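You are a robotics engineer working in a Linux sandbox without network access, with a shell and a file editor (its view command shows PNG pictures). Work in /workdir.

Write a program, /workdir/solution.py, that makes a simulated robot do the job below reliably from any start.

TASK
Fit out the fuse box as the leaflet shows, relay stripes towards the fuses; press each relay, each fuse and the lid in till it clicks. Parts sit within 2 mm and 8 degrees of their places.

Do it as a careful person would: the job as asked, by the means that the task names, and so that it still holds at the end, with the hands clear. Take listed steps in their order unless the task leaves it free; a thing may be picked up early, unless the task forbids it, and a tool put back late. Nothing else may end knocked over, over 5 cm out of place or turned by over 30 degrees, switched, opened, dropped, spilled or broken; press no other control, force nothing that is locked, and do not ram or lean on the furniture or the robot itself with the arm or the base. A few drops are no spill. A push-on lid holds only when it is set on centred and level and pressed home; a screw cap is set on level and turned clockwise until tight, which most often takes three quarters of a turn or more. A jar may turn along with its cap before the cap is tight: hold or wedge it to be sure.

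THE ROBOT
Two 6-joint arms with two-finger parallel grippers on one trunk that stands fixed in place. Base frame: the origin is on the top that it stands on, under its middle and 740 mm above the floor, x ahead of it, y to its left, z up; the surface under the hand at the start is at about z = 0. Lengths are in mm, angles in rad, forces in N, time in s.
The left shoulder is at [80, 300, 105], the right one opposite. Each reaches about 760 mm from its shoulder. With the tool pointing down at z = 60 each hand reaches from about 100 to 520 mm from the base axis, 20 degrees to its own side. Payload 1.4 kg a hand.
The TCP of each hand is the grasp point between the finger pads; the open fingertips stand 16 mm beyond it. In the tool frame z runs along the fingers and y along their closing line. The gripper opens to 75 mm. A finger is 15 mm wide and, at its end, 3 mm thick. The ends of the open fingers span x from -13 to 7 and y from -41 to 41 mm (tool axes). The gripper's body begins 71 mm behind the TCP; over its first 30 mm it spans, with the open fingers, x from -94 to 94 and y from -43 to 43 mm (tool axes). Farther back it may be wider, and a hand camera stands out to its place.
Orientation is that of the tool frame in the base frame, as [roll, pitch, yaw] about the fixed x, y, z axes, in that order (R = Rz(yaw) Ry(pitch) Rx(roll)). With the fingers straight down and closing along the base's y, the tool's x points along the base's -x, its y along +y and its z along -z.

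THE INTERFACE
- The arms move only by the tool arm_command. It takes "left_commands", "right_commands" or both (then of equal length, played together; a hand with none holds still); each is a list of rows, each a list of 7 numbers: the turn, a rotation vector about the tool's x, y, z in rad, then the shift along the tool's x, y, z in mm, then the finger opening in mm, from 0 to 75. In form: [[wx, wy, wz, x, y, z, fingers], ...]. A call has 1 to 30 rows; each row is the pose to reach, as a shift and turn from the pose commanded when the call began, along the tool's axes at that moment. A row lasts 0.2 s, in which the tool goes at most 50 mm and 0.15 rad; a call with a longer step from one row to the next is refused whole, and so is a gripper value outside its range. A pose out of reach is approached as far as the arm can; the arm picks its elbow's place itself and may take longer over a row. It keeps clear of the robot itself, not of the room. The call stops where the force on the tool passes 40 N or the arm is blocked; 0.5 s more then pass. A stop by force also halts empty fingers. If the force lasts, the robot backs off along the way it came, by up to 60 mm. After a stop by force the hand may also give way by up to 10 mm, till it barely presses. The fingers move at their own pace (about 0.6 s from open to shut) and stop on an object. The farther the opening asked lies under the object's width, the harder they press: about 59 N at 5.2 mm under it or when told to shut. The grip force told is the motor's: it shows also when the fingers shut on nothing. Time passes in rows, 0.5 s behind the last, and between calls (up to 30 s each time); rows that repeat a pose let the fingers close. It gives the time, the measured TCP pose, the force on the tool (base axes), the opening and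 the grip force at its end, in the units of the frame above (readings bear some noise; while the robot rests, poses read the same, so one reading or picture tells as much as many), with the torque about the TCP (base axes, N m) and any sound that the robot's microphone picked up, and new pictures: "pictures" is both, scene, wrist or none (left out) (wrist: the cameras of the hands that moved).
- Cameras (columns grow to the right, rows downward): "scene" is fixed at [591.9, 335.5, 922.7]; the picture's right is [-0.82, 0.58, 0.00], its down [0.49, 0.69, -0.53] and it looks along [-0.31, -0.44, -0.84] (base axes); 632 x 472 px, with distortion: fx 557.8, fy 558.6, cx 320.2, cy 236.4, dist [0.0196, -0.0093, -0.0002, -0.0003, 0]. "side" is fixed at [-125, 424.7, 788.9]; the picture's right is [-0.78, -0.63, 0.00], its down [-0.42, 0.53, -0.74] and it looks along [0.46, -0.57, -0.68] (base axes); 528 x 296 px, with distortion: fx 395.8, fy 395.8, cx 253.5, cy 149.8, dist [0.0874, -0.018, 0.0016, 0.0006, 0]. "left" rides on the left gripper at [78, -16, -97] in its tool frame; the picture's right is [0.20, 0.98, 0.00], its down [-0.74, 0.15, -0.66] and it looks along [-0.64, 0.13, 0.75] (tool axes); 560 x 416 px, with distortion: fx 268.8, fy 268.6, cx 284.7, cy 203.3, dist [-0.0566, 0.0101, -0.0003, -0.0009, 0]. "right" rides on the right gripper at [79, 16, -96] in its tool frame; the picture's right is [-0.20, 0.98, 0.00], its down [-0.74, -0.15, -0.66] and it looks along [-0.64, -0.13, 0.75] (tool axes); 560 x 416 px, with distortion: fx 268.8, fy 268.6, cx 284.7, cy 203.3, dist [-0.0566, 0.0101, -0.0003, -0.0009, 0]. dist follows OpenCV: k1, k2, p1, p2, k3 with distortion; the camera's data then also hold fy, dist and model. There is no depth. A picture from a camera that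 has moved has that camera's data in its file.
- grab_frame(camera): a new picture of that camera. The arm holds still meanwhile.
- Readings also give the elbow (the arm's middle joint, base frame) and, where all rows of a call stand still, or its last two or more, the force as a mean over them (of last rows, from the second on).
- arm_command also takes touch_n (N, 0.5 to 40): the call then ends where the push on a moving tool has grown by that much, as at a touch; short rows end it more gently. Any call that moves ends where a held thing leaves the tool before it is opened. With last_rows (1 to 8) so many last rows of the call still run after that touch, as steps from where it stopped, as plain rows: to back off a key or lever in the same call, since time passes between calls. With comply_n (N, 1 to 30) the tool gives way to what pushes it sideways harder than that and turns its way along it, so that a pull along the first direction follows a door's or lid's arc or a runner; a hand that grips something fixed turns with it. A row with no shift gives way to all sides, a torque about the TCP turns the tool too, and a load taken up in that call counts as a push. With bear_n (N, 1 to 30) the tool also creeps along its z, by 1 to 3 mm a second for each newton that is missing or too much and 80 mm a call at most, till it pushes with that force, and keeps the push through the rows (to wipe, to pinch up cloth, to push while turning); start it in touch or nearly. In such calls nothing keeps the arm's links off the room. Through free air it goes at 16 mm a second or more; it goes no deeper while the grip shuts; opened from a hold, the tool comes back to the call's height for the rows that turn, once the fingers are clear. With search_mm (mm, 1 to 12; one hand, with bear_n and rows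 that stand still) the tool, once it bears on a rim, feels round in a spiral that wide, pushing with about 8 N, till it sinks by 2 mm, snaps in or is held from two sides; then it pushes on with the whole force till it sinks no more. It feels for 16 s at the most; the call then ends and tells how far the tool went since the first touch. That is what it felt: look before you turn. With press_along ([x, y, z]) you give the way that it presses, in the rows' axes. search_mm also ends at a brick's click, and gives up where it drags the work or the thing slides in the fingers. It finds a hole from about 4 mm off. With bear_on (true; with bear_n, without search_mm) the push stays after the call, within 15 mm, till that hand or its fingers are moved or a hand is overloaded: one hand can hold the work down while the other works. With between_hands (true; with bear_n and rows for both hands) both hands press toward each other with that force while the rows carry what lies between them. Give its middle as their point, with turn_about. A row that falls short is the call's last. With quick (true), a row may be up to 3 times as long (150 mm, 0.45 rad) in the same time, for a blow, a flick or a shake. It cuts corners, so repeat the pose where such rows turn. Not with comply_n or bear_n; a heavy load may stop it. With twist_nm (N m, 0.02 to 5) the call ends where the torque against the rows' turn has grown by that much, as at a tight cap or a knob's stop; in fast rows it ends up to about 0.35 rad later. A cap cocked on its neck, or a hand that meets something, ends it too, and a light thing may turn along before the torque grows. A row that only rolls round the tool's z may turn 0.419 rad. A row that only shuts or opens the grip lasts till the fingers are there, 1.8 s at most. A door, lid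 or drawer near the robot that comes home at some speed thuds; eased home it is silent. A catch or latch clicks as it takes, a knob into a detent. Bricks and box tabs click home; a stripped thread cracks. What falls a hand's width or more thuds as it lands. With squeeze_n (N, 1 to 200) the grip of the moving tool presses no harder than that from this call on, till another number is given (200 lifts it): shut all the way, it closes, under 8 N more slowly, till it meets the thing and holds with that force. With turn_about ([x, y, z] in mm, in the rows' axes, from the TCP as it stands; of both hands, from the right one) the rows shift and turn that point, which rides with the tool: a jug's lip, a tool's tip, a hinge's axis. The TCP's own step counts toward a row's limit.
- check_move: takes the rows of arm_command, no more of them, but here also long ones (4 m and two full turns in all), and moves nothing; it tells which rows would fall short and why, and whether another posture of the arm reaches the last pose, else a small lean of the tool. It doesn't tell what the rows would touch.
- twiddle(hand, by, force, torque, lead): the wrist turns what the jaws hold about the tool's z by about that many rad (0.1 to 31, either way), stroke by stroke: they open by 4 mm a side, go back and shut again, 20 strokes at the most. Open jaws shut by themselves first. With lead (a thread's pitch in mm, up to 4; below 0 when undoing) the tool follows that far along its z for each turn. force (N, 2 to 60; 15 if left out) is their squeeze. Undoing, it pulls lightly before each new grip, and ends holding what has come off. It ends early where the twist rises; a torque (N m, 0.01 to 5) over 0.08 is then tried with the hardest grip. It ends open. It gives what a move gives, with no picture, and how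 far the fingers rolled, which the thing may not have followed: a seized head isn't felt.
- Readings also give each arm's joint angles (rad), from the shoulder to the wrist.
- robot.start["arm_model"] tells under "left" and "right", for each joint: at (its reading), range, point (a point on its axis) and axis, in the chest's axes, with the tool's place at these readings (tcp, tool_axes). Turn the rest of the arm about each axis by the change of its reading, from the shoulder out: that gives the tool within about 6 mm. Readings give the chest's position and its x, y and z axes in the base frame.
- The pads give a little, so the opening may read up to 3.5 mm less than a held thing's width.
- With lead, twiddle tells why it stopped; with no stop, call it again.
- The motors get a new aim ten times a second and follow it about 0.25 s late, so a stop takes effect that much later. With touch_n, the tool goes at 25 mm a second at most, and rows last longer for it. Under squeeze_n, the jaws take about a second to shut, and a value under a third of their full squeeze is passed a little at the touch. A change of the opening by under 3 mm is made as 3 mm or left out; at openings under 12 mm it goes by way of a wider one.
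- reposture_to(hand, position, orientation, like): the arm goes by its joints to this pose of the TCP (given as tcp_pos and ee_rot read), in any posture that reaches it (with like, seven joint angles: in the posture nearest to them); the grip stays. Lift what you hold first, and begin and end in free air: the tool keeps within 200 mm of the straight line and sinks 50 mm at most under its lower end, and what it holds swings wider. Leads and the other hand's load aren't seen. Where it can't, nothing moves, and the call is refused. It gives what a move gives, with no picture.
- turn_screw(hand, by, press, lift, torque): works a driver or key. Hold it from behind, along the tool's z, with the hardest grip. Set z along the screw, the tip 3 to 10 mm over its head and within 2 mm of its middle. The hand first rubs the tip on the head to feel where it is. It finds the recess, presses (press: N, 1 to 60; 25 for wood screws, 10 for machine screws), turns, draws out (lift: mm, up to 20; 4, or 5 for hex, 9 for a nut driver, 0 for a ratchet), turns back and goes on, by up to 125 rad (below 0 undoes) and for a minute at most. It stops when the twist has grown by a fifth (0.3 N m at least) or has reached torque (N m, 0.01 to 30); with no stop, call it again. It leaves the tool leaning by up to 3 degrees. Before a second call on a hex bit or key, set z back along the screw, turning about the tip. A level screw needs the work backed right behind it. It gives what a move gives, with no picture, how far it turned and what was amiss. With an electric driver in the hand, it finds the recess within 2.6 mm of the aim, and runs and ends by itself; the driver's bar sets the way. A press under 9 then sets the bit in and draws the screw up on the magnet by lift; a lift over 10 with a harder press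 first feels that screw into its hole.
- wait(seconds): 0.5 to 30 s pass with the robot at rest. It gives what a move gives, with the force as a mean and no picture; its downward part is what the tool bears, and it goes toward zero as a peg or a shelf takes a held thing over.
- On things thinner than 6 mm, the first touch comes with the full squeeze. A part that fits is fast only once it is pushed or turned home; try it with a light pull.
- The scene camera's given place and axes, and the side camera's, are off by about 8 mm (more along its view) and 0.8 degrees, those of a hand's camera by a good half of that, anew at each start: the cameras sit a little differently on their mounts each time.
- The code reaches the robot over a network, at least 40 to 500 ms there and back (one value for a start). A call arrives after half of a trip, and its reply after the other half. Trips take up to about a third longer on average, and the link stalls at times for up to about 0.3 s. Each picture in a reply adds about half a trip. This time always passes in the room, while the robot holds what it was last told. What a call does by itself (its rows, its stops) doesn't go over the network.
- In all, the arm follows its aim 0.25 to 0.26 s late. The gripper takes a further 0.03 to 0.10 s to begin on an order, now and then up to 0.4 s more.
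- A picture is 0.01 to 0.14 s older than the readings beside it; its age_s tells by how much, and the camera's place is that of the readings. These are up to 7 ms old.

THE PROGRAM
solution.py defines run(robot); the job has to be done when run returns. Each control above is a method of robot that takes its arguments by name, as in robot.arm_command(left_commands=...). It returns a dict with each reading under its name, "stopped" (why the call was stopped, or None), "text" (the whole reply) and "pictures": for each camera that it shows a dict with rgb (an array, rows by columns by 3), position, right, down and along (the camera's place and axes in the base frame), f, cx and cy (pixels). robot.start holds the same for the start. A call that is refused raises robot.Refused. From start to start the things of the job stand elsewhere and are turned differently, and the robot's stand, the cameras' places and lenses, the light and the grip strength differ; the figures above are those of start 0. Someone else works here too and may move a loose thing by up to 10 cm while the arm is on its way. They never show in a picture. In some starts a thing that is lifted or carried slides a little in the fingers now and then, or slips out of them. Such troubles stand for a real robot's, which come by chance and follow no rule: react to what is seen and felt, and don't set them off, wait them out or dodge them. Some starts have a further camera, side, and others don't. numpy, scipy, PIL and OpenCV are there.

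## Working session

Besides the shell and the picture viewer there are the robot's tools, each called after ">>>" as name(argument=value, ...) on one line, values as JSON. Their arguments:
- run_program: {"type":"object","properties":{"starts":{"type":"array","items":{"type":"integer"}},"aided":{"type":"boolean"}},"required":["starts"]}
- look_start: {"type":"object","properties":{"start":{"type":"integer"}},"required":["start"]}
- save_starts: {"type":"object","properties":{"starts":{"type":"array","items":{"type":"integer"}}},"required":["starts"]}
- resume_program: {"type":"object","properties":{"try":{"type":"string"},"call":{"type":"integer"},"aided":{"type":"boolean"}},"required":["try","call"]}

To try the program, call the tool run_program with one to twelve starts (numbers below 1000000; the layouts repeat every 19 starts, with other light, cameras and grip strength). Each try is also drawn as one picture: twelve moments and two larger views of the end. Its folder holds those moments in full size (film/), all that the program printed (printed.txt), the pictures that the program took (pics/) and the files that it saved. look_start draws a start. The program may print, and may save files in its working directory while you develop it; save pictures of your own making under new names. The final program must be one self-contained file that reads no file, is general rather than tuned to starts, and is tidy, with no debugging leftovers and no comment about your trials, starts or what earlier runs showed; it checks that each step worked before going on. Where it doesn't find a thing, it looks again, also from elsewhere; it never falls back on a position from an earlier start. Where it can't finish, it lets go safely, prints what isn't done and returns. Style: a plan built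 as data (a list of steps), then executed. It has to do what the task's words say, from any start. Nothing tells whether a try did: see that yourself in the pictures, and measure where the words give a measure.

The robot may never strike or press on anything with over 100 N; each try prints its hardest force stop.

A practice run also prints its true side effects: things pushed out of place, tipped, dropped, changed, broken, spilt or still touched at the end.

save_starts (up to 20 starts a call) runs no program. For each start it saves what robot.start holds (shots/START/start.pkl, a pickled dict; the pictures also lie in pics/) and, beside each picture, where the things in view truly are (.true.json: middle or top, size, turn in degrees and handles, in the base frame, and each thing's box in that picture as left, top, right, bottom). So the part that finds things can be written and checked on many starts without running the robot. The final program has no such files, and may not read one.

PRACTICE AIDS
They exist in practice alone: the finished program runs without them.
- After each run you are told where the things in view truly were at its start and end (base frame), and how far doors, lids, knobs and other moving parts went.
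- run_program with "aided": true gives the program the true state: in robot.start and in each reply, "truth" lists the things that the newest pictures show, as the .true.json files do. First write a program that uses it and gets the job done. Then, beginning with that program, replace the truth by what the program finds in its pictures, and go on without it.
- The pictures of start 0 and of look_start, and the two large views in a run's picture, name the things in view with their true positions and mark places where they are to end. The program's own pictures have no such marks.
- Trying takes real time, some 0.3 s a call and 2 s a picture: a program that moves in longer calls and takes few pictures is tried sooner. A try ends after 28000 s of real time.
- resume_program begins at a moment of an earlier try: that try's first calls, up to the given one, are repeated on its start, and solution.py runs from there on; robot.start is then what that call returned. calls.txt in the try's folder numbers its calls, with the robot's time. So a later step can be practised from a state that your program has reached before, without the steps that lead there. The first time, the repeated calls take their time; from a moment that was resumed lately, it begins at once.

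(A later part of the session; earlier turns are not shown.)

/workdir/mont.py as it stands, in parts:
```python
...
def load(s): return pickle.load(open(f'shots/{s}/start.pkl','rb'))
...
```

```bash
cd /workdir; mkdir -p dev; cat > dev/kin.py <<'E'
import numpy as np, math
from scipy.spatial.transform import Rotation as Rot
DOWN=np.diag([-1.,1,-1])
def Rx(a): c,s=math.cos(a),math.sin(a); return np.array([[1,0,0],[0,c,-s],[0,s,c]])
def Ry(a): c,s=math.cos(a),math.sin(a); return np.array([[c,0,s],[0,1,0],[-s,0,c]])
def Rz(a): c,s=math.cos(a),math.sin(a); return np.array([[c,-s,0],[s,c,0],[0,0,1]])
def T_(R,p):
    T=np.eye(4); T[:3,:3]=R; T[:3,3]=p; return T
def inv(T): return T_(T[:3,:3].T,-T[:3,:3].T@T[:3,3])
SG={'left':-1,'right':1}
LO=np.array([-2.583,-1.535,0.035,-1.535,0.035,-2.059]); HI=np.array([3.019,2.059,3.054,1.535,3.106,2.059])
L1,L2,A2,L3,L4,OFF=264.,252.24,0.2402,74.,166.3,44.
def fk(h,q):
    s=SG[h]; B=Rz(s*q[0]); 
    r=20+L1*math.sin(q[1])+L2*math.sin(q[1]+q[2]-A2); z=105+L1*math.cos(q[1])+L2*math.cos(q[1]+q[2]-A2)
    ps=q[1]+q[2]+q[3]; r+=L3*math.sin(ps); z+=L3*math.cos(ps)
    R=B@Ry(ps-math.pi)@Rx(-s*(q[4]-math.pi/2))@Rz(-s*q[5])@DOWN
    return T_(R,np.array([60,-300.*s,0])+B@[r,0,z]+R@[OFF,0,L4])
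def ik(h,T):
    s=SG[h]; R=T[:3,:3]; W=T[:3,3]-R@[OFF,0,L4]-[60,-300.*s,105]
    a=math.atan2(W[1],W[0]); M=Rz(-a)@R@DOWN
    # M=Ry(b)Rx(c)Rz(d)
    c=-math.asin(np.clip(M[1,2],-1,1)); b=math.atan2(M[0,2],M[2,2]); d=math.atan2(M[1,0],M[1,1])
    ps=b+math.pi
    r=math.hypot(W[0],W[1])-20-L3*math.sin(ps); z=W[2]-L3*math.cos(ps)
    k=(r*r+z*z-L1*L1-L2*L2)/(2*L1*L2)
    if abs(k)>1: return None
    e=math.acos(k); q2=math.atan2(r,z)-math.atan2(L2*math.sin(e),L1+L2*k)
    q3=e+A2
    return np.array([s*a,q2,q3,ps-q2-q3,math.pi/2-s*c,-s*d])
def margin(h,T):
    q=ik(h,T)
    if q is None: return -9
    return min((q-LO).min(),(HI-q).min(),q[2]-A2-0.25)
def ori(yaw,pitch,roll=0):
    "pitch>0: camera down (outward)"
    return Rz(math.radians(yaw))@Ry(math.radians(-pitch))@Rx(math.radians(roll))@DOWN
def reading(r,h): return T_(Rot.from_euler('xyz',r[h+'_ee_rot']).as_matrix(),r[h+'_tcp_pos'])
def joints(r,h): return np.delete(np.array(r[h+'_joint angles']),2)
E
cat > t.py <<'E'
import sys; sys.path.insert(0,'dev')
from kin import *
import pickle
np.set_printoptions(precision=3,suppress=True,linewidth=150)
for s in range(3):
  d=pickle.load(open(f'shots/{s}/start.pkl','rb'))
  for h in SG:
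    q=joints(d,h);T=reading(d,h); print(fk(h,q)[:3,3]-T[:3,3], ik(h,T)-q)
    p=d['pictures'][h]; C=T_(np.c_[p['right'],p['down'],p['along']],p['position']); print((inv(T)@C)[:3].ravel())
print(fk('left',[0.187, 0.667, 1.318, 1.419, 1.527, 0.175])[:3,3],fk('left',[0.293, 0.368,1.686, 1.34, 1.499, 0.279])[:3,3])
for pitch in (-45,-30,-15,0,15,30,45):
  print(pitch,[ (z,[ (min(a),max(a)) if a else None for a in [[r for r in range(60,800,5) if margin('right',T_(ori(0,pitch),[60+r,-300,z]))>0.03]]][0]) for z in (15,60,100,150,200,250)])
E
python3 t.py
python3 - <<'E'
import cv2,pickle,numpy as np
def L(s,c): return pickle.load(open(f'/workdir/shots/{s}/start.pkl','rb'))['pictures'][c]['rgb'][...,::-1]
def g(im,x,y,w=150): return cv2.resize((255*(im[y:y+w,x:x+w]/255.)**0.6).astype(np.uint8),(600,600),interpolation=cv2.INTER_CUBIC)
m=np.vstack([np.hstack([g(L(8,'scene'),280,10),g(L(9,'scene'),335,20),g(L(15,'scene'),320,20)]),np.hstack([g(L(7,'scene'),10,40),g(L(7,'scene'),300,0),g(L(15,'scene'),30,170)])])
cv2.imwrite('/workdir/v/a.png',m)
E
```

```text
[-0.074 -0.274 -0.299] [-0.001 -0.001  0.    -0.    -0.    -0.   ]
[  0.204  -0.739  -0.642  78.426   0.979   0.152   0.135 -17.516  -0.002  -0.656   0.755 -96.328]
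[ 0.044  0.135 -0.058] [-0.     0.    -0.001  0.001 -0.     0.   ]
[ -0.202  -0.738  -0.644  78.563   0.979  -0.153  -0.132  15.776  -0.001  -0.657   0.754 -96.004]
[ 0.267  0.036 -0.022] [-0.     0.    -0.     0.002 -0.001  0.   ]
[  0.202  -0.739  -0.643  77.935   0.979   0.152   0.133 -15.493  -0.001  -0.656   0.754 -96.146]
[-0.084  0.162 -0.223] [-0.     0.001 -0.002  0.002  0.    -0.001]
[ -0.203  -0.739  -0.643  78.159   0.979  -0.153  -0.133  16.729   0.     -0.656   0.755 -96.416]
[-0.082 -0.201 -0.536] [-0.001 -0.001 -0.001  0.     0.     0.001]
[  0.203  -0.739  -0.643  77.97    0.979   0.154   0.133 -17.226   0.     -0.657   0.754 -96.423]
[0.135 0.096 0.226] [-0.     0.001 -0.     0.001 -0.    -0.001]
[ -0.202  -0.738  -0.644  77.947   0.98   -0.152  -0.132  15.728  -0.001  -0.657   0.754 -96.376]
[379.209 224.403  48.394] [301.176 202.157  69.765]
-45 [(15, (60, 205)), (60, (60, 135)), (100, None), (150, None), (200, None), (250, None)]
-30 [(15, (60, 285)), (60, (60, 230)), (100, None), (150, None), (200, None), (250, None)]
-15 [(15, (60, 380)), (60, (60, 340)), (100, (60, 280)), (150, None), (200, None), (250, None)]
0 [(15, (60, 460)), (60, (60, 440)), (100, (60, 405)), (150, (120, 330)), (200, None), (250, None)]
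15 [(15, (60, 525)), (60, (60, 510)), (100, (60, 490)), (150, (80, 455)), (200, (145, 390)), (250, None)]
30 [(15, (60, 590)), (60, (60, 575)), (100, (60, 560)), (150, (60, 530)), (200, (90, 495)), (250, (140, 445))]
45 [(15, (130, 655)), (60, (110, 645)), (100, (90, 630)), (150, (90, 605)), (200, (90, 575)), (250, (90, 535))]
```

View /workdir/v/a.png

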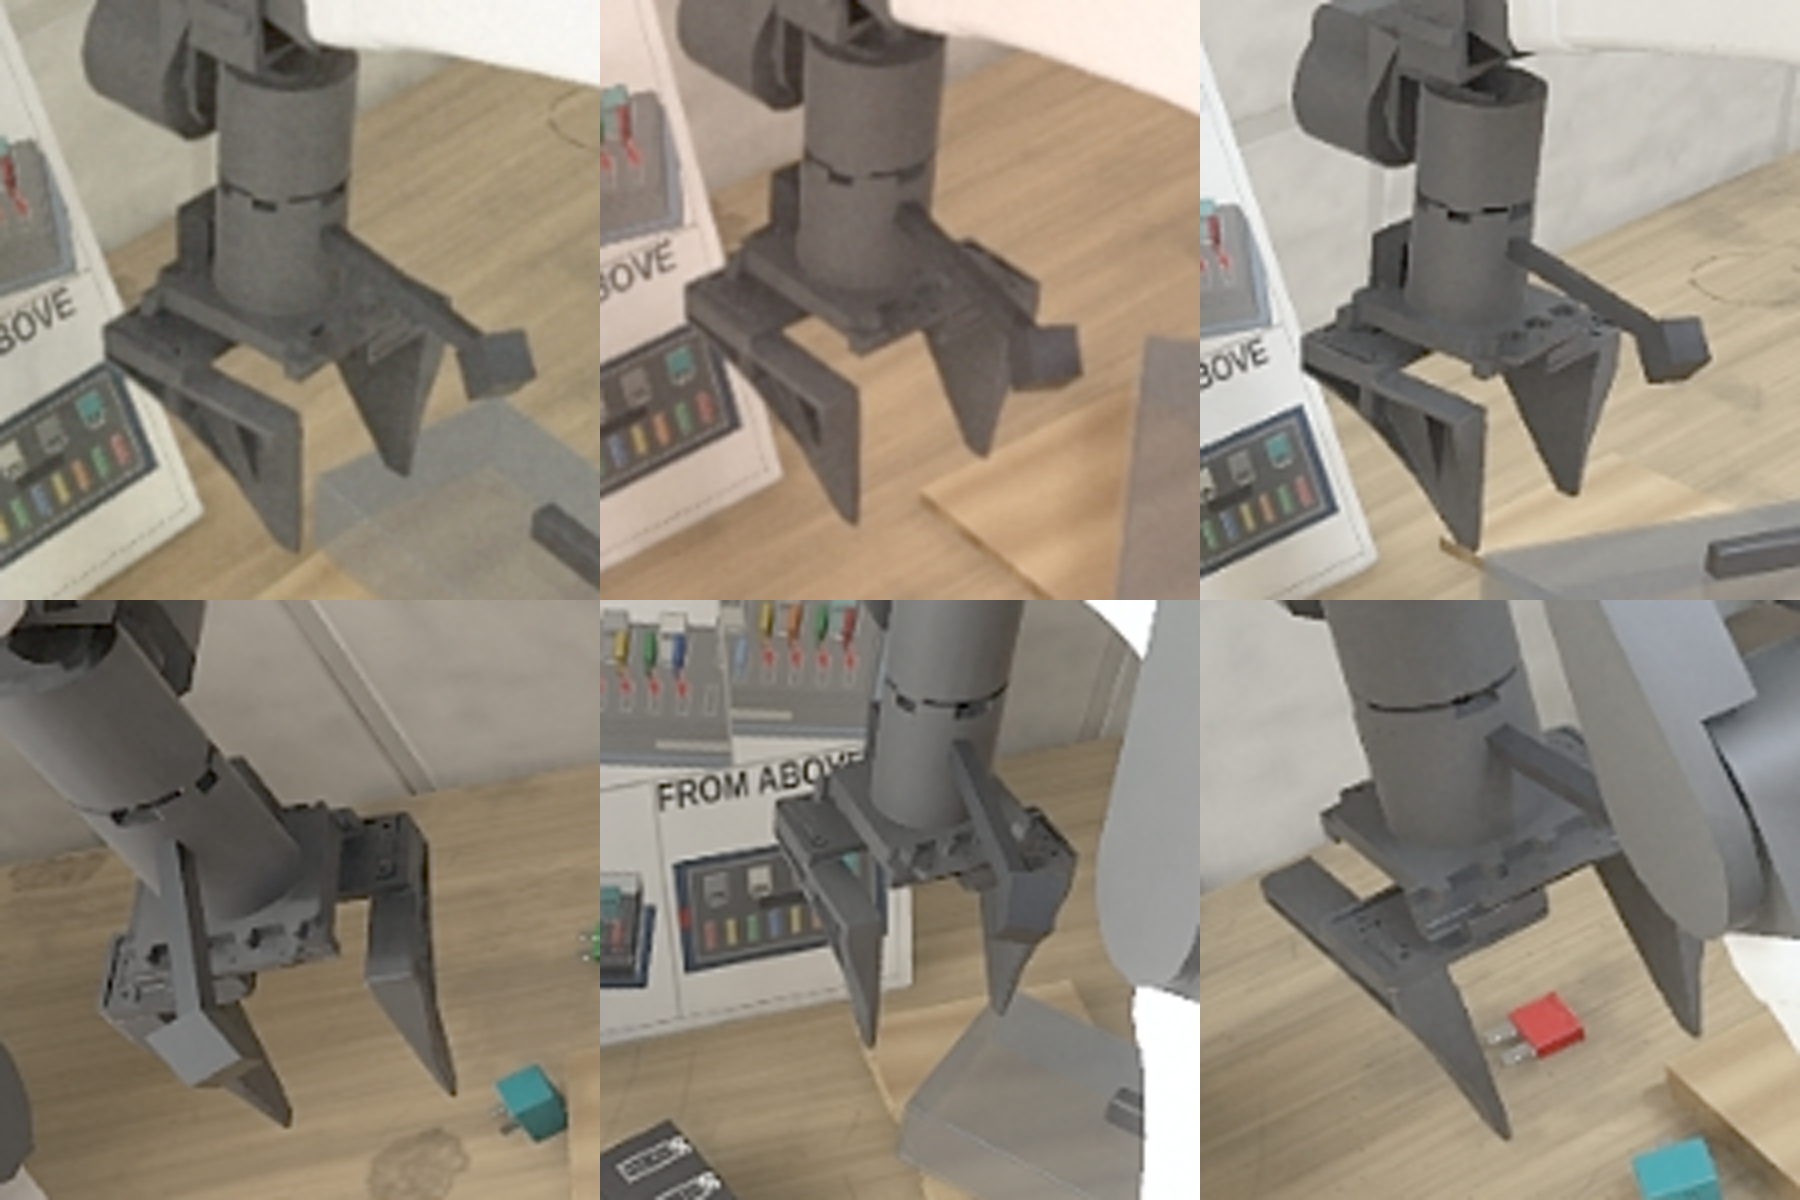

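```bash
cd /workdir; cat > dev/drv.py <<'E'
import numpy as np, math, pickle
from kin import *
class Drv:
    def __init__(s,robot):
        s.robot=robot; s.r=robot.start; s.cmd={h:reading(s.r,h) for h in SG}; s.open={h:75. for h in SG}; s.log=[]
    def rep(s,h,T):
        s.r=s.robot.reposture_to(hand=h,position=T[:3,3].tolist(),orientation=Rot.from_matrix(T[:3,:3]).as_euler('xyz').tolist()); s.cmd[h]=T.copy()
    def send(s,h,Ts,ops=None,**kw):
        for k in range(0,len(Ts),30):
            rows=[]
            for i,T in enumerate(Ts[k:k+30]):
                D=inv(s.cmd[h])@T
                rows.append([*Rot.from_matrix(D[:3,:3]).as_rotvec().tolist(),*D[:3,3].tolist(),float(s.open[h] if ops is None else ops[k+i])])
            s.r=s.robot.arm_command(**{h+'_commands':rows},**kw)
            s.cmd[h]=Ts[k:k+30][-1].copy()
            if s.r['stopped']: 
                print('STOP',s.r['stopped']); s.cmd[h]=reading(s.r,h); break
        return s.r
    def line(s,h,T,step=30,**kw):
        A=s.cmd[h]; w=Rot.from_matrix(A[:3,:3].T@T[:3,:3]).as_rotvec(); d=T[:3,3]-A[:3,3]
        n=max(1,math.ceil(max(np.linalg.norm(w)/0.12,np.linalg.norm(d)/step)))
        return s.send(h,[T_(A[:3,:3]@Rot.from_rotvec(w*k/n).as_matrix(),A[:3,3]+d*k/n) for k in range(1,n+1)],**kw)
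    def go(s,h,T,**kw):
        a,b=ik(h,s.cmd[h]),ik(h,T)
        if margin(h,T)<0: print('UNREACH',h,T[:3,3],b); return
        n=1
        while True:
            Ts=[fk(h,a+(b-a)*k/n) for k in range(n+1)]
            if all(np.linalg.norm(A[:3,3]-B[:3,3])<40 and Rot.from_matrix(A[:3,:3].T@B[:3,:3]).magnitude()<0.14 for A,B in zip(Ts,Ts[1:])): break
            n+=1
        return s.send(h,Ts[1:]+[Ts[-1]],**kw)
    def grip(s,h,o,n=1,**kw):
        s.open[h]=o; return s.send(h,[s.cmd[h]]*n,**kw)
    def pic(s,c,tag=''):
        r=s.robot.grab_frame(camera=c); s.log.append((tag,c,r,{h:s.cmd[h].copy() for h in SG},s.r)); return r
    def show(s,h,tag=''):
        T=reading(s.r,h); C=s.cmd[h]
        print(tag,h,'t',s.r['time'],'pos',T[:3,3].round(1),'err',(T[:3,3]-C[:3,3]).round(1),np.degrees(Rot.from_matrix(T[:3,:3]@C[:3,:3].T).as_rotvec()).round(1),'F',s.r[h+'_wrist_force'],'M',s.r[h+'_moment'],'op',s.r[h+'_opening'],s.r[h+'_finger_force'],{k:v for k,v in s.r.items() if not k.startswith(('left_','right_','chest','text','pictures','time','left j','right j','head')) and v is not None})
    def save(s): pickle.dump(s.log,open('log.pkl','wb'))
E
cat > solution.py <<'E'
import sys; sys.path.insert(0,'/workdir/dev')
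from drv import *
def run(robot):
    d=Drv(robot)
    def look(h,p,R,tag=''):
        d.go(h,T_(R,p)); d.show(h,tag); d.pic(h,tag)
    d.rep('right',T_(ori(0,10),[380,-300,150])); d.rep('left',T_(ori(0,10),[380,300,150]))
    look('right',[440,-170,230],ori(0,25),'leaf')
    look('right',[500,-100,170],ori(0,22),'leaf')
    look('right',[500,-230,170],ori(0,22),'leaf')
    look('right',[470,-280,90],ori(0,10),'leaf')
    look('right',[300,-190,150],ori(0,0),'box')
    look('right',[320,-130,80],ori(0,-10),'box')
    look('right',[320,-250,80],ori(0,-10),'box')
    look('right',[300,-150,90],ori(90,-40),'box')
    look('right',[300,-450,150],ori(0,0),'lid')
    d.go('right',T_(ori(0,10),[380,-300,150]))
    look('left',[320,130,130],ori(0,0),'holder')
    look('left',[330,90,70],ori(0,-5),'holder')
    look('left',[365,224,40],ori(0,-15),'fuse')
    d.go('left',T_(ori(0,0),[330,224,100]))
    look('left',[290,202,60],ori(0,-15),'relay')
    look('left',[280,202,60],ori(-70,-35),'relay')
    d.go('left',T_(ori(0,10),[330,200,160]))
    d.go('right',T_(ori(0,10),[330,-100,160]))
    look('left',[330,80,180],ori(-90,45),'hand')
    d.grip('right',0,4); d.pic('left','hand'); d.pic('right','self')
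    look('right',[330,-100,160],ori(90,10),'hand'); d.pic('left','hand')
    d.grip('right',29,4); d.pic('left','hand'); d.pic('right','self')
    d.save()
E
```

```text
(no output)
```

>>> run_program(starts=[0])

```text
start 0: the program ran to its end; ended at 59 s after 43 calls; force stops 0; side effects: none; picture: runs/004_start0/film.png
truly, at the start (base frame, mm): fuse box middle [310.0, -190.0, 25.0], turned -90.0 degrees; red fuse middle [410.0, -51.0, 4.0], turned 2.0 degrees; yellow fuse middle [129.0, -90.0, 4.0], turned -120.0 degrees; green fuse middle [501.0, 72.0, 4.0], turned 76.0 degrees; blue fuse middle [202.0, -164.0, 4.0], turned 39.0 degrees; yellow fuse middle [358.0, 224.0, 4.0], turned -18.0 degrees; orange fuse middle [324.0, 112.0, 24.0], turned 90.0 degrees; green fuse middle [324.0, 67.0, 24.0], turned 90.0 degrees; red fuse middle [466.0, -32.0, 4.0], turned -165.0 degrees; grey relay middle [387.0, 122.0, 28.0], turned 90.0 degrees; white relay middle [387.0, 58.0, 28.0], turned 90.0 degrees; grey relay middle [449.0, -119.0, 14.0], turned -157.0 degrees; teal relay middle [282.0, 202.0, 14.0], turned 19.0 degrees; clear lid middle [309.0, -490.0, 40.0], turned 156.0 degrees; lid board middle [356.0, -443.0, 5.0], turned -90.0 degrees; black plug middle [327.0, 467.0, 8.0], turned 0.0 degrees
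truly, at the end (base frame, mm): fuse box middle [310.0, -190.0, 25.0], turned -90.0 degrees; red fuse middle [410.0, -51.0, 4.0], turned 2.0 degrees; yellow fuse middle [129.0, -90.0, 4.0], turned -120.0 degrees; green fuse middle [501.0, 72.0, 4.0], turned 76.0 degrees; blue fuse middle [202.0, -164.0, 4.0], turned 39.0 degrees; yellow fuse middle [358.0, 224.0, 4.0], turned -18.0 degrees; orange fuse middle [324.0, 113.0, 24.0], turned 90.0 degrees; green fuse middle [324.0, 68.0, 24.0], turned 90.0 degrees; red fuse middle [466.0, -32.0, 4.0], turned -165.0 degrees; grey relay middle [387.0, 121.0, 28.0], turned 83.0 degrees; white relay middle [387.0, 58.0, 28.0], turned 90.0 degrees; grey relay middle [449.0, -119.0, 14.0], turned -157.0 degrees; teal relay middle [282.0, 202.0, 14.0], turned 19.0 degrees; clear lid middle [309.0, -490.0, 40.0], turned 156.0 degrees; fuse and relay board middle [355.0, 90.0, 10.0], turned -90.0 degrees; fuse box leaflet middle [621.0, -191.0, 133.0], turned -91.0 degrees
leaf right t 4.5 pos [ 439.  -171.8  231.1] err [-1.  -1.8  1.1] [0.1 0.  0.2] F [5.6, 3.6, 5.4] M [-0.01, 0.06, 0.0] op 75.0 0.0 {}
UNREACH right [ 500. -100.  170.] None
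leaf right t 4.5 pos [ 439.  -171.8  231.1] err [-1.  -1.8  1.1] [0.1 0.  0.2] F [5.6, 3.6, 5.4] M [-0.01, 0.06, 0.0] op 75.0 0.0 {}
leaf right t 7.2 pos [ 497.9 -229.6  173.6] err [-2.1  0.4  3.6] [-0.2 -0.6 -0.2] F [4.8, 1.2, 2.6] M [-0.01, 0.0, -0.05] op 75.0 0.1 {}
leaf right t 9.5 pos [ 468.2 -277.3   90.1] err [-1.8  2.7  0.1] [-0.2 -0.4 -0.1] F [-0.2, -0.4, 0.5] M [0.02, -0.02, -0.06] op 75.0 0.0 {}
box right t 12.4 pos [ 303.2 -190.2  147.5] err [ 3.2 -0.2 -2.5] [-0.1 -0.1  0.1] F [1.6, 0.5, 1.2] M [-0.01, 0.0, 0.02] op 75.0 0.0 {}
box right t 14.6 pos [ 318.6 -131.5   79.6] err [-1.4 -1.5 -0.4] [-0.4 -0.2  0.4] F [2.4, 0.9, 1.5] M [-0.05, 0.03, 0.07] op 75.0 0.1 {}
box right t 17.0 pos [ 318.3 -248.3   78.6] err [-1.7  1.7 -1.4] [-0.   0.1 -0.2] F [-3.1, -0.1, -0.7] M [0.03, -0.01, 0.0] op 75.0 0.1 {}
UNREACH right [ 300. -150.   90.] [ 0.88047698  0.62377018  1.46036535  1.63170754  1.99250114 -0.56408548]
box right t 17.0 pos [ 318.3 -248.3   78.6] err [-1.7  1.7 -1.4] [-0.   0.1 -0.2] F [-3.1, -0.1, -0.7] M [0.03, -0.01, 0.0] op 75.0 0.1 {}
lid right t 20.4 pos [ 300.3 -449.9  148.3] err [ 0.3  0.1 -1.7] [ 0.2  0.5 -0.2] F [0.7, 1.0, -0.1] M [0.0, -0.02, 0.0] op 75.0 0.0 {}
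holder left t 25.2 pos [320.  130.2 132.3] err [0.  0.2 2.3] [-0.2 -0.2 -0. ] F [-1.0, 1.1, 0.1] M [0.0, 0.0, -0.02] op 75.0 0.1 {}
holder left t 27.3 pos [329.4  92.7  69.9] err [-0.6  2.7 -0.1] [ 0.4 -0.  -0.1] F [-1.2, 1.8, 0.1] M [0.04, 0.03, -0.03] op 75.0 0.1 {}
fuse left t 29.7 pos [366.2 222.7  40.9] err [ 1.2 -1.3  0.9] [-0.3 -0.2  0.4] F [4.3, -1.2, 1.1] M [-0.01, 0.06, 0.05] op 75.0 0.1 {}
relay left t 33.3 pos [290.7 201.6  62. ] err [ 0.7 -0.4  2. ] [-0.1 -0.6 -0. ] F [2.1, -0.1, -2.1] M [-0.09, -0.06, -0.03] op 75.0 0.1 {}
relay left t 37.1 pos [279.7 202.   59.7] err [-0.3  0.  -0.3] [-0.3 -0.2  0.2] F [-0.9, 1.0, -0.2] M [-0.04, -0.04, 0.02] op 75.0 0.1 {}
hand left t 47.0 pos [331.1  80.6 180.3] err [1.1 0.6 0.3] [0.2 0.3 0.4] F [0.6, -1.4, 1.1] M [0.01, 0.05, 0.03] op 75.0 0.2 {}
hand right t 54.3 pos [ 330.9 -100.   160.3] err [ 0.9 -0.   0.3] [-0.2 -0.3 -0.5] F [0.3, -0.6, -0.1] M [-0.03, 0.0, 0.0] op 0.0 42.1 {}
```

```bash
cd /workdir; cat > dev/sheet.py <<'E'
import sys,cv2,glob,numpy as np
def sheet(files,out,cols=2,scale=1.6,gamma=1.0):
    ims=[]
    for f in files:
        im=cv2.imread(f) if isinstance(f,str) else f
        im=cv2.resize((255*(im/255.)**gamma).astype(np.uint8),None,fx=scale,fy=scale,interpolation=cv2.INTER_CUBIC)
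        if isinstance(f,str): cv2.putText(im,f.split('/')[-1],(5,18),0,0.6,(0,255,255),2)
        ims.append(im)
    H=max(i.shape[0] for i in ims); W=max(i.shape[1] for i in ims)
    ims=[cv2.copyMakeBorder(i,0,H-i.shape[0],0,W-i.shape[1],0) for i in ims]
    while len(ims)%cols: ims.append(np.zeros_like(ims[0]))
    cv2.imwrite(out,np.vstack([np.hstack(ims[i:i+cols]) for i in range(0,len(ims),cols)]))
if __name__=='__main__':
    sheet(sys.argv[4:],'/workdir/v/a.png',int(sys.argv[1]),float(sys.argv[2]),float(sys.argv[3]))
E
ls runs/004_start0/pics/*.png | xargs -n1 basename | tr '\n' ' '; F=($(ls runs/004_start0/pics/*.png | grep -v 000_)); python3 dev/sheet.py 2 1.6 0.8 ${F[0]} ${F[2]} ${F[3]} ${F[4]}; cp v/a.png v/b.png;  python3 dev/sheet.py 2 1.6 0.8 ${F[5]} ${F[6]} ${F[8]} ${F[10]}
```

```text
000_left.png 000_right.png 000_scene.png 000_side.png 004_right.png 005_right.png 008_right.png 010_right.png 013_right.png 015_right.png 017_right.png 019_right.png 021_right.png 025_left.png 027_left.png 030_left.png 033_left.png 036_left.png 041_left.png 044_left.png 045_right.png 047_right.png 048_left.png 051_left.png 052_right.png 
```

View /workdir/v/b.png

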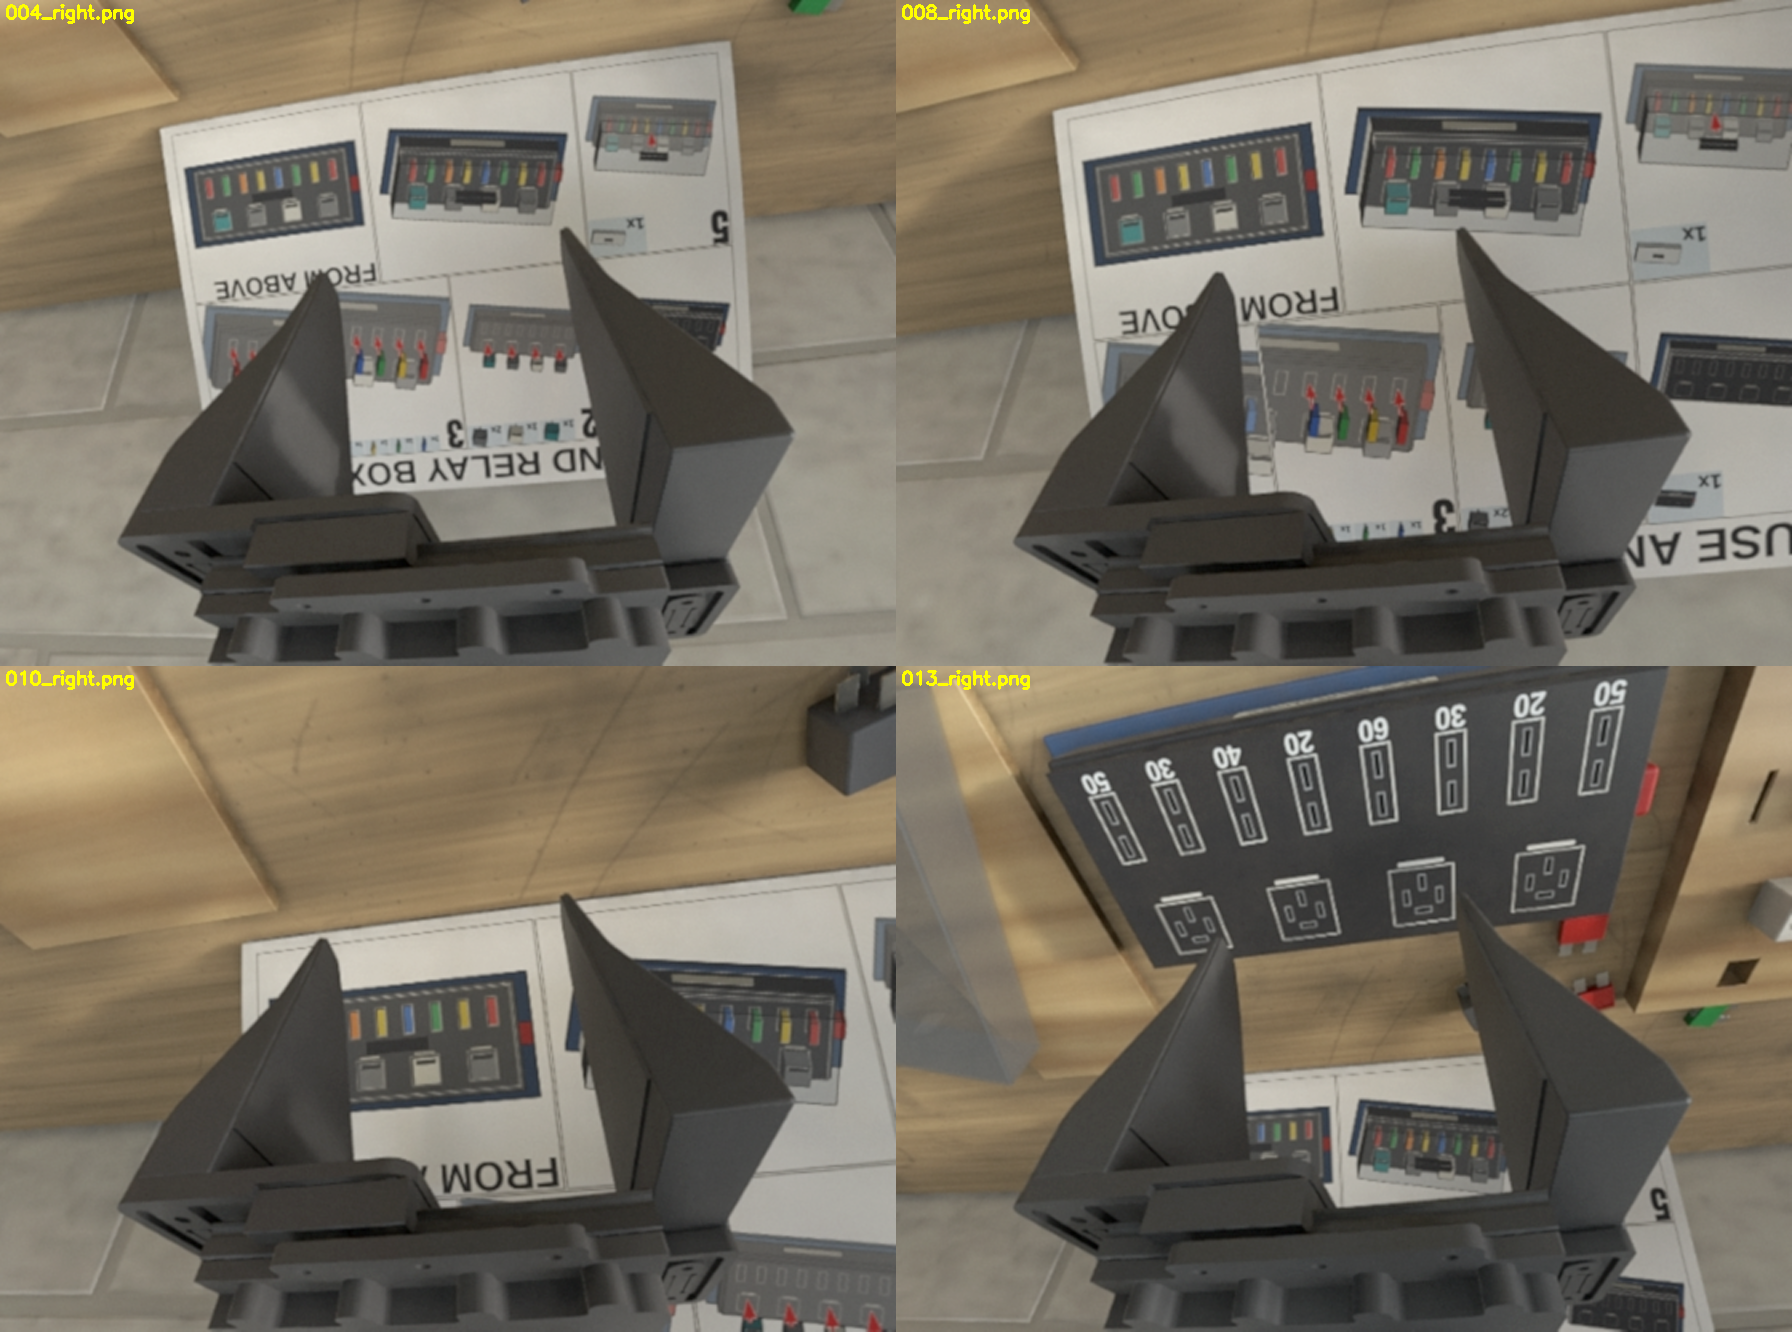

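View /workdir/v/a.png

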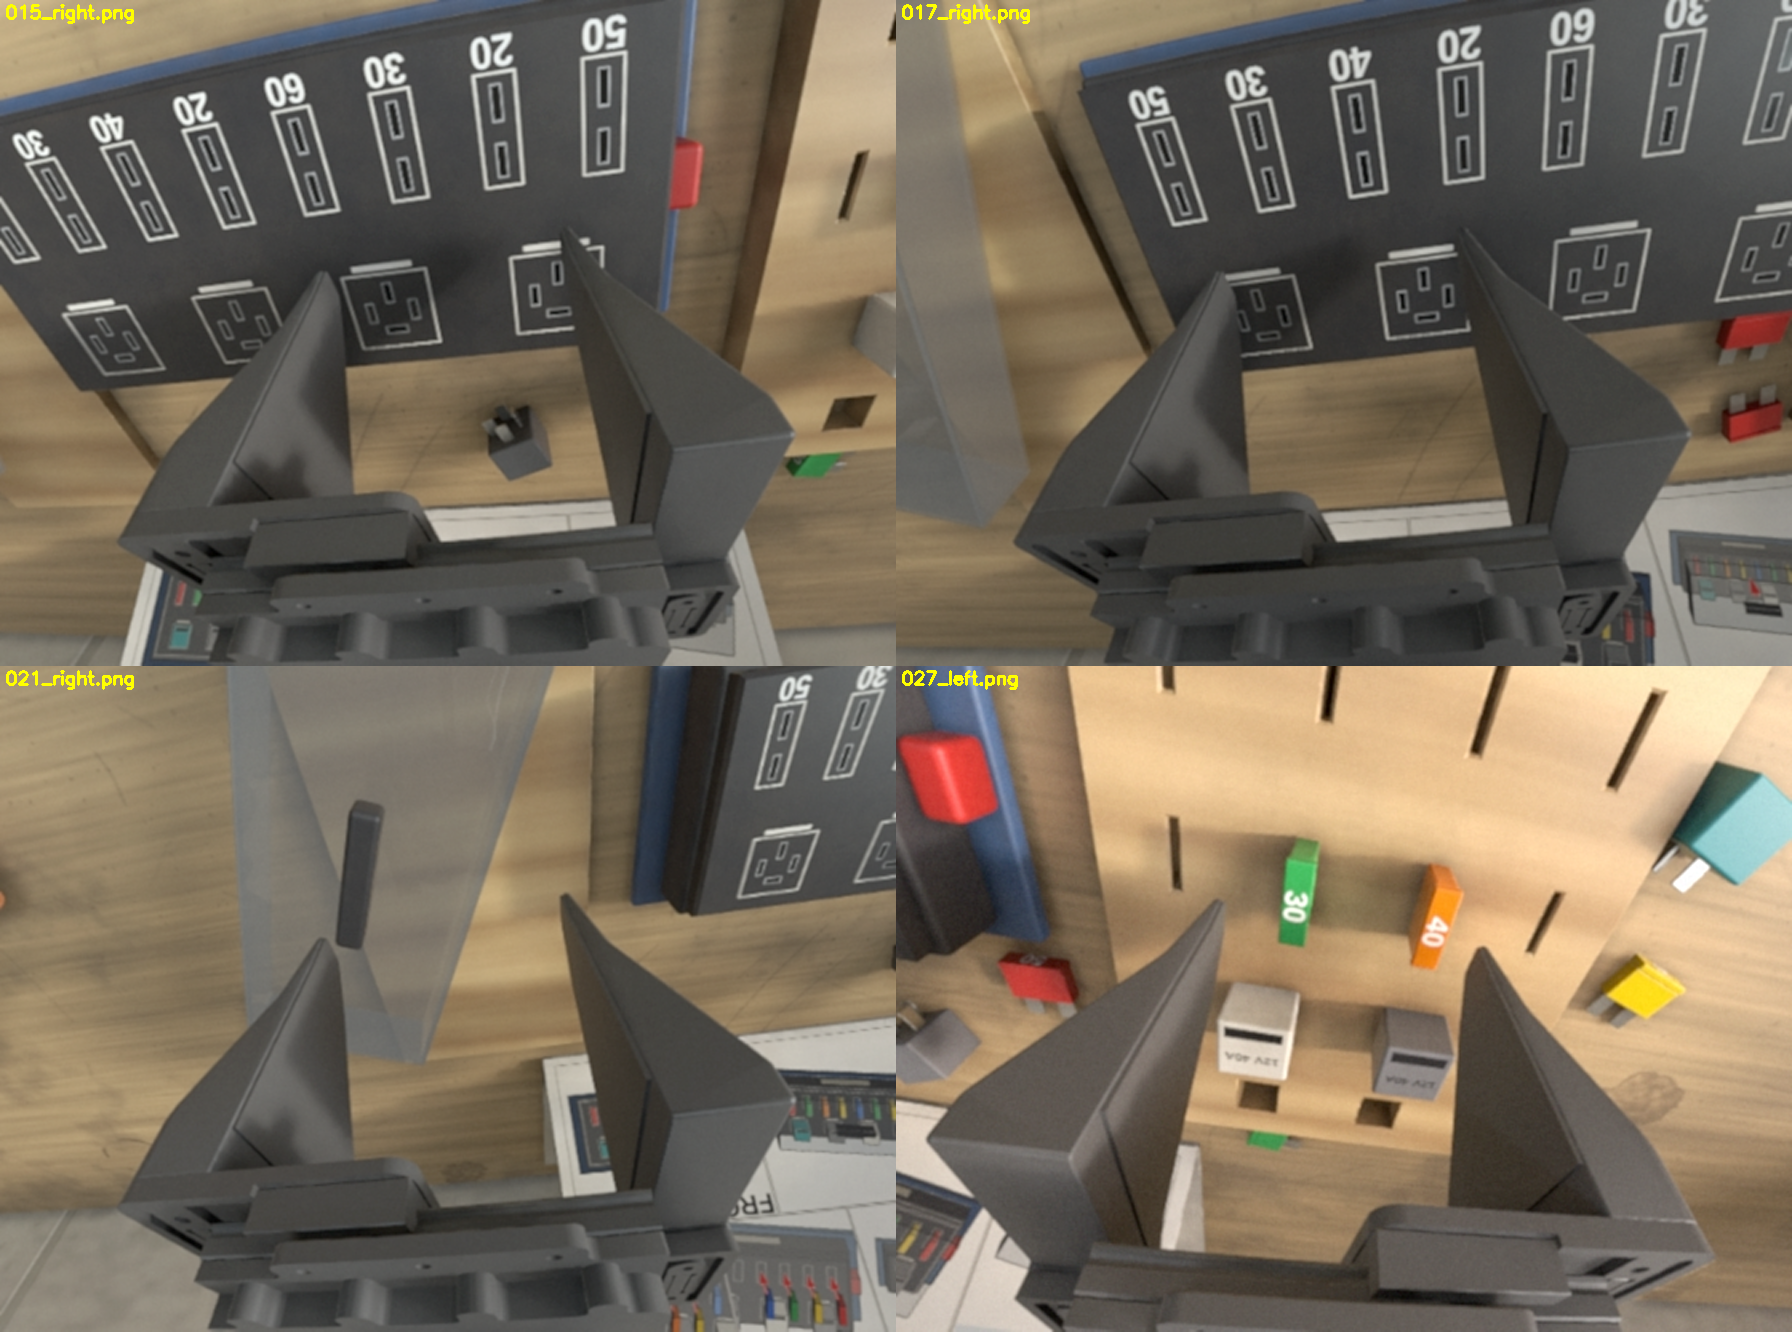

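```bash
cd /workdir; P=runs/004_start0/pics; python3 dev/sheet.py 3 1.1 0.8 $P/025_left.png $P/030_left.png $P/033_left.png $P/036_left.png $P/041_left.png $P/044_left.png $P/045_right.png $P/048_left.png $P/052_right.png
```

```text
(no output)
```

View /workdir/v/a.png

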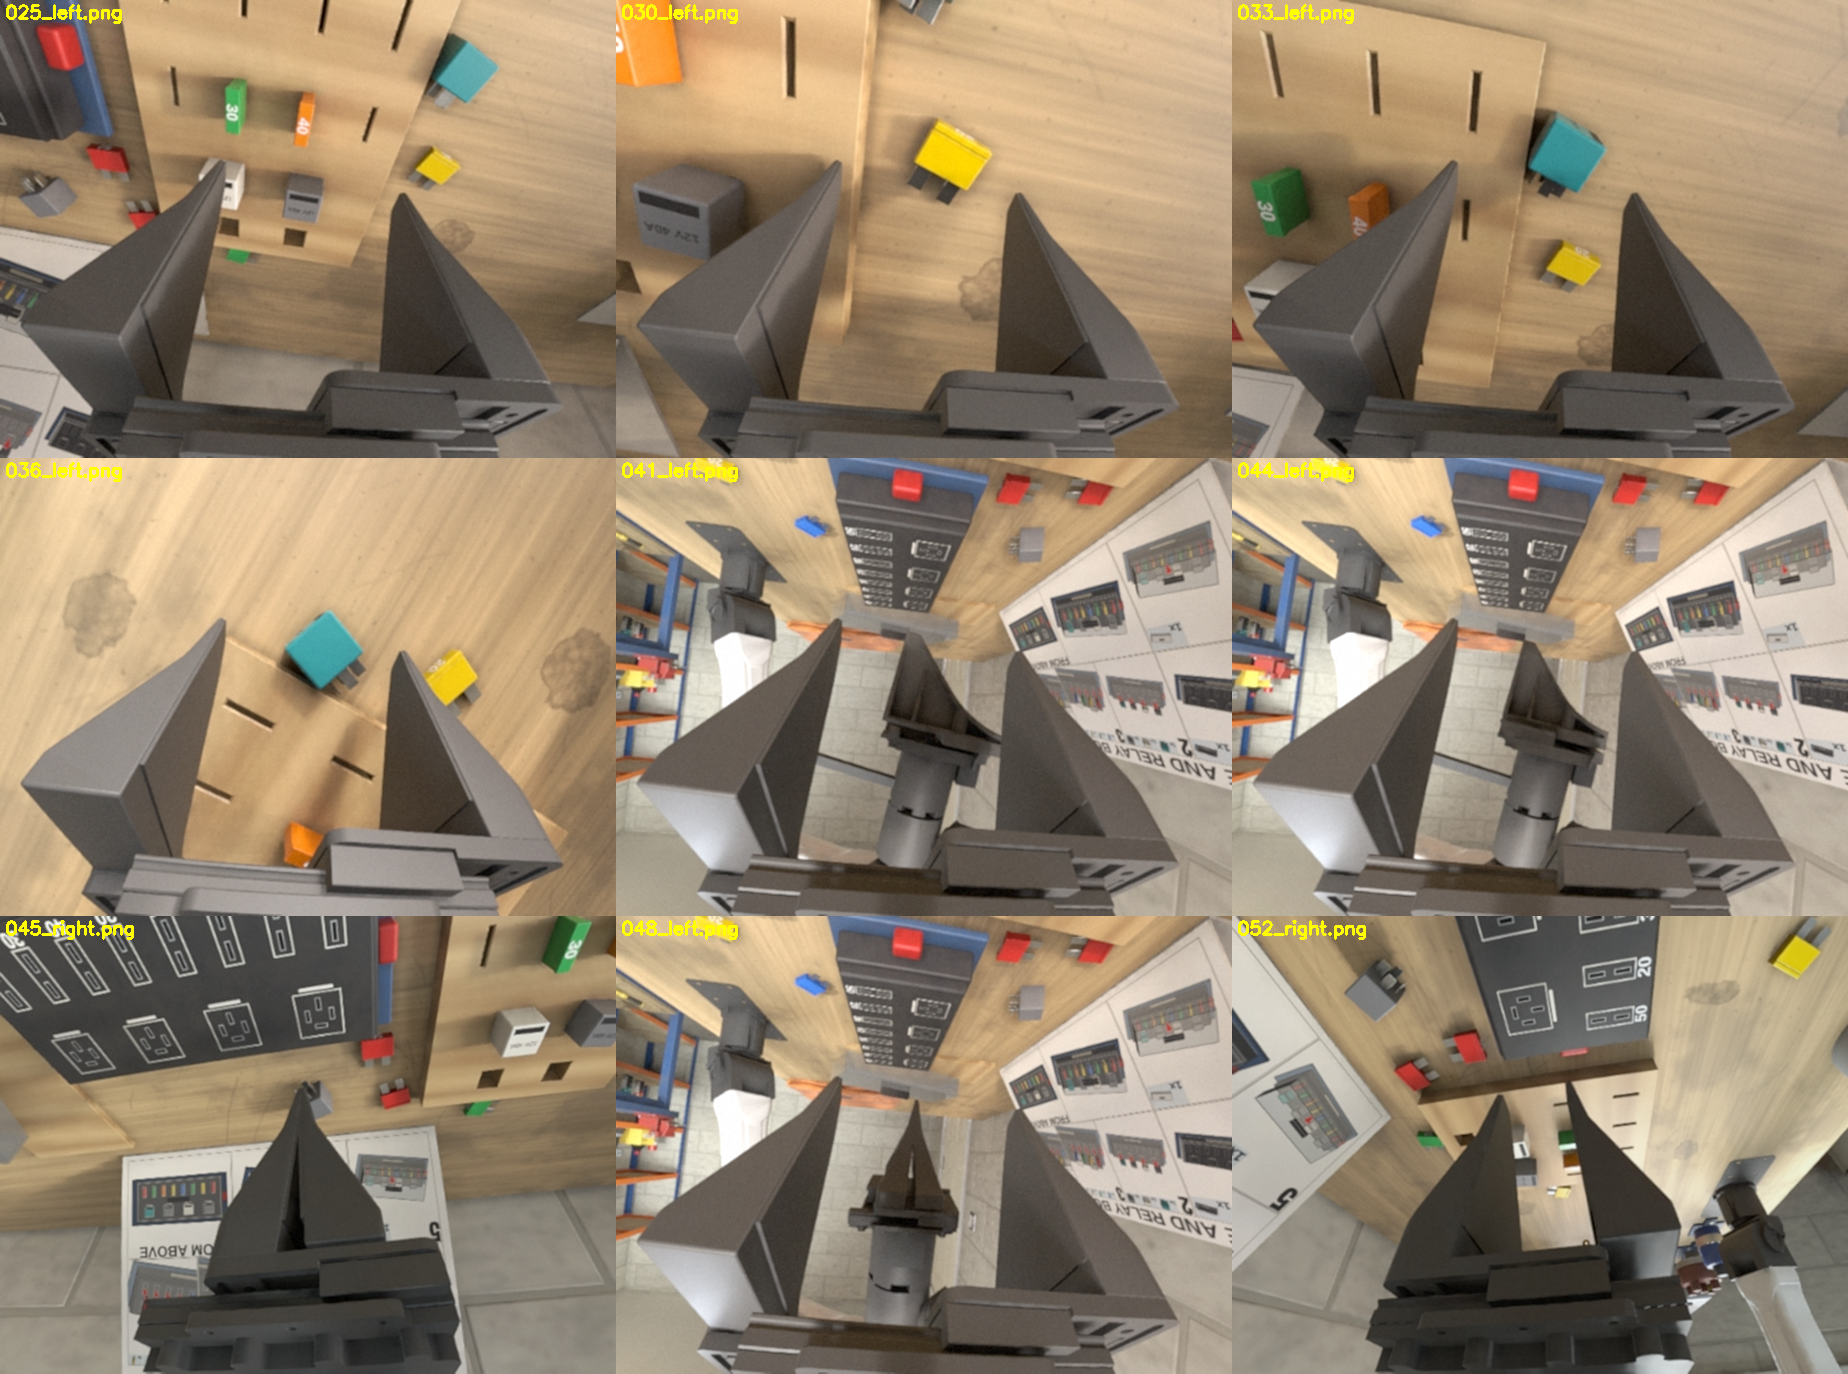

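```bash
cd /workdir; cat > dev/cam.py <<'E'
import numpy as np, cv2, pickle
from kin import *
class Cam:
    def __init__(s,p):
        s.rgb=p['rgb']; s.f=np.array([p['f'],p.get('fy',p['f'])]); s.c=np.array([p['cx'],p['cy']]); s.d=np.array(p.get('dist',[0]*5),float)
        R=np.c_[p['right'],p['down'],p['along']]; U,_,V=np.linalg.svd(R); s.T=T_(U@V,p['position']); s.K=np.array([[s.f[0],0,s.c[0]],[0,s.f[1],s.c[1]],[0,0,1]])
    def pc(s,X):
        x=X[...,0]/X[...,2]; y=X[...,1]/X[...,2]; r=np.minimum(x*x+y*y,3); k1,k2,p1,p2,k3=s.d; g=1+r*(k1+r*(k2+r*k3))
        return np.stack([x*g+2*p1*x*y+p2*(r+2*x*x),y*g+p1*(r+2*y*y)+2*p2*x*y],-1)*s.f+s.c
    def proj(s,X,T=None):
        T=s.T if T is None else T
        return s.pc((np.asarray(X,float)-T[:3,3])@T[:3,:3])
    def rays(s,uv):
        n=cv2.undistortPoints(np.array(uv,float).reshape(-1,1,2),s.K,s.d).reshape(-1,2); return np.c_[n,np.ones(len(n))]
    def onz(s,uv,z,T=None):
        T=s.T if T is None else T
        d=s.rays(uv)@T[:3,:3].T; return T[:3,3]+d*((z-T[2,3])/d[:,2:])
def rect(c,T,x0,x1,y0,y1,z,k):
    x,y=np.meshgrid(np.arange(x0,x1,1/k),np.arange(y1,y0,-1/k)); uv=c.proj(np.stack([x,y,0*x+z],-1),T).astype(np.float32)
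    return cv2.remap(c.rgb,uv[...,0],uv[...,1],cv2.INTER_CUBIC)
def cams(run):
    L=pickle.load(open(f'/workdir/runs/{run}/log.pkl','rb')); return L,[Cam(l[2]['pictures'][l[1]]) for l in L]
E
cat > t.py <<'E'
import sys; sys.path.insert(0,'dev')
from cam import *
L,C=cams('004_start0')
B=T_(Rz(-np.pi/2),[310,-190,0])
ims=[rect(C[i],inv(B)@C[i].T,-160,160,-80,80,50,4)[...,::-1] for i in (4,5)]
cv2.imwrite('v/a.png',np.vstack(ims))
print(L[4][2].keys())
E
python3 t.py
```

```text
dict_keys(['stopped', 'text', 'taken', 'pictures'])
```

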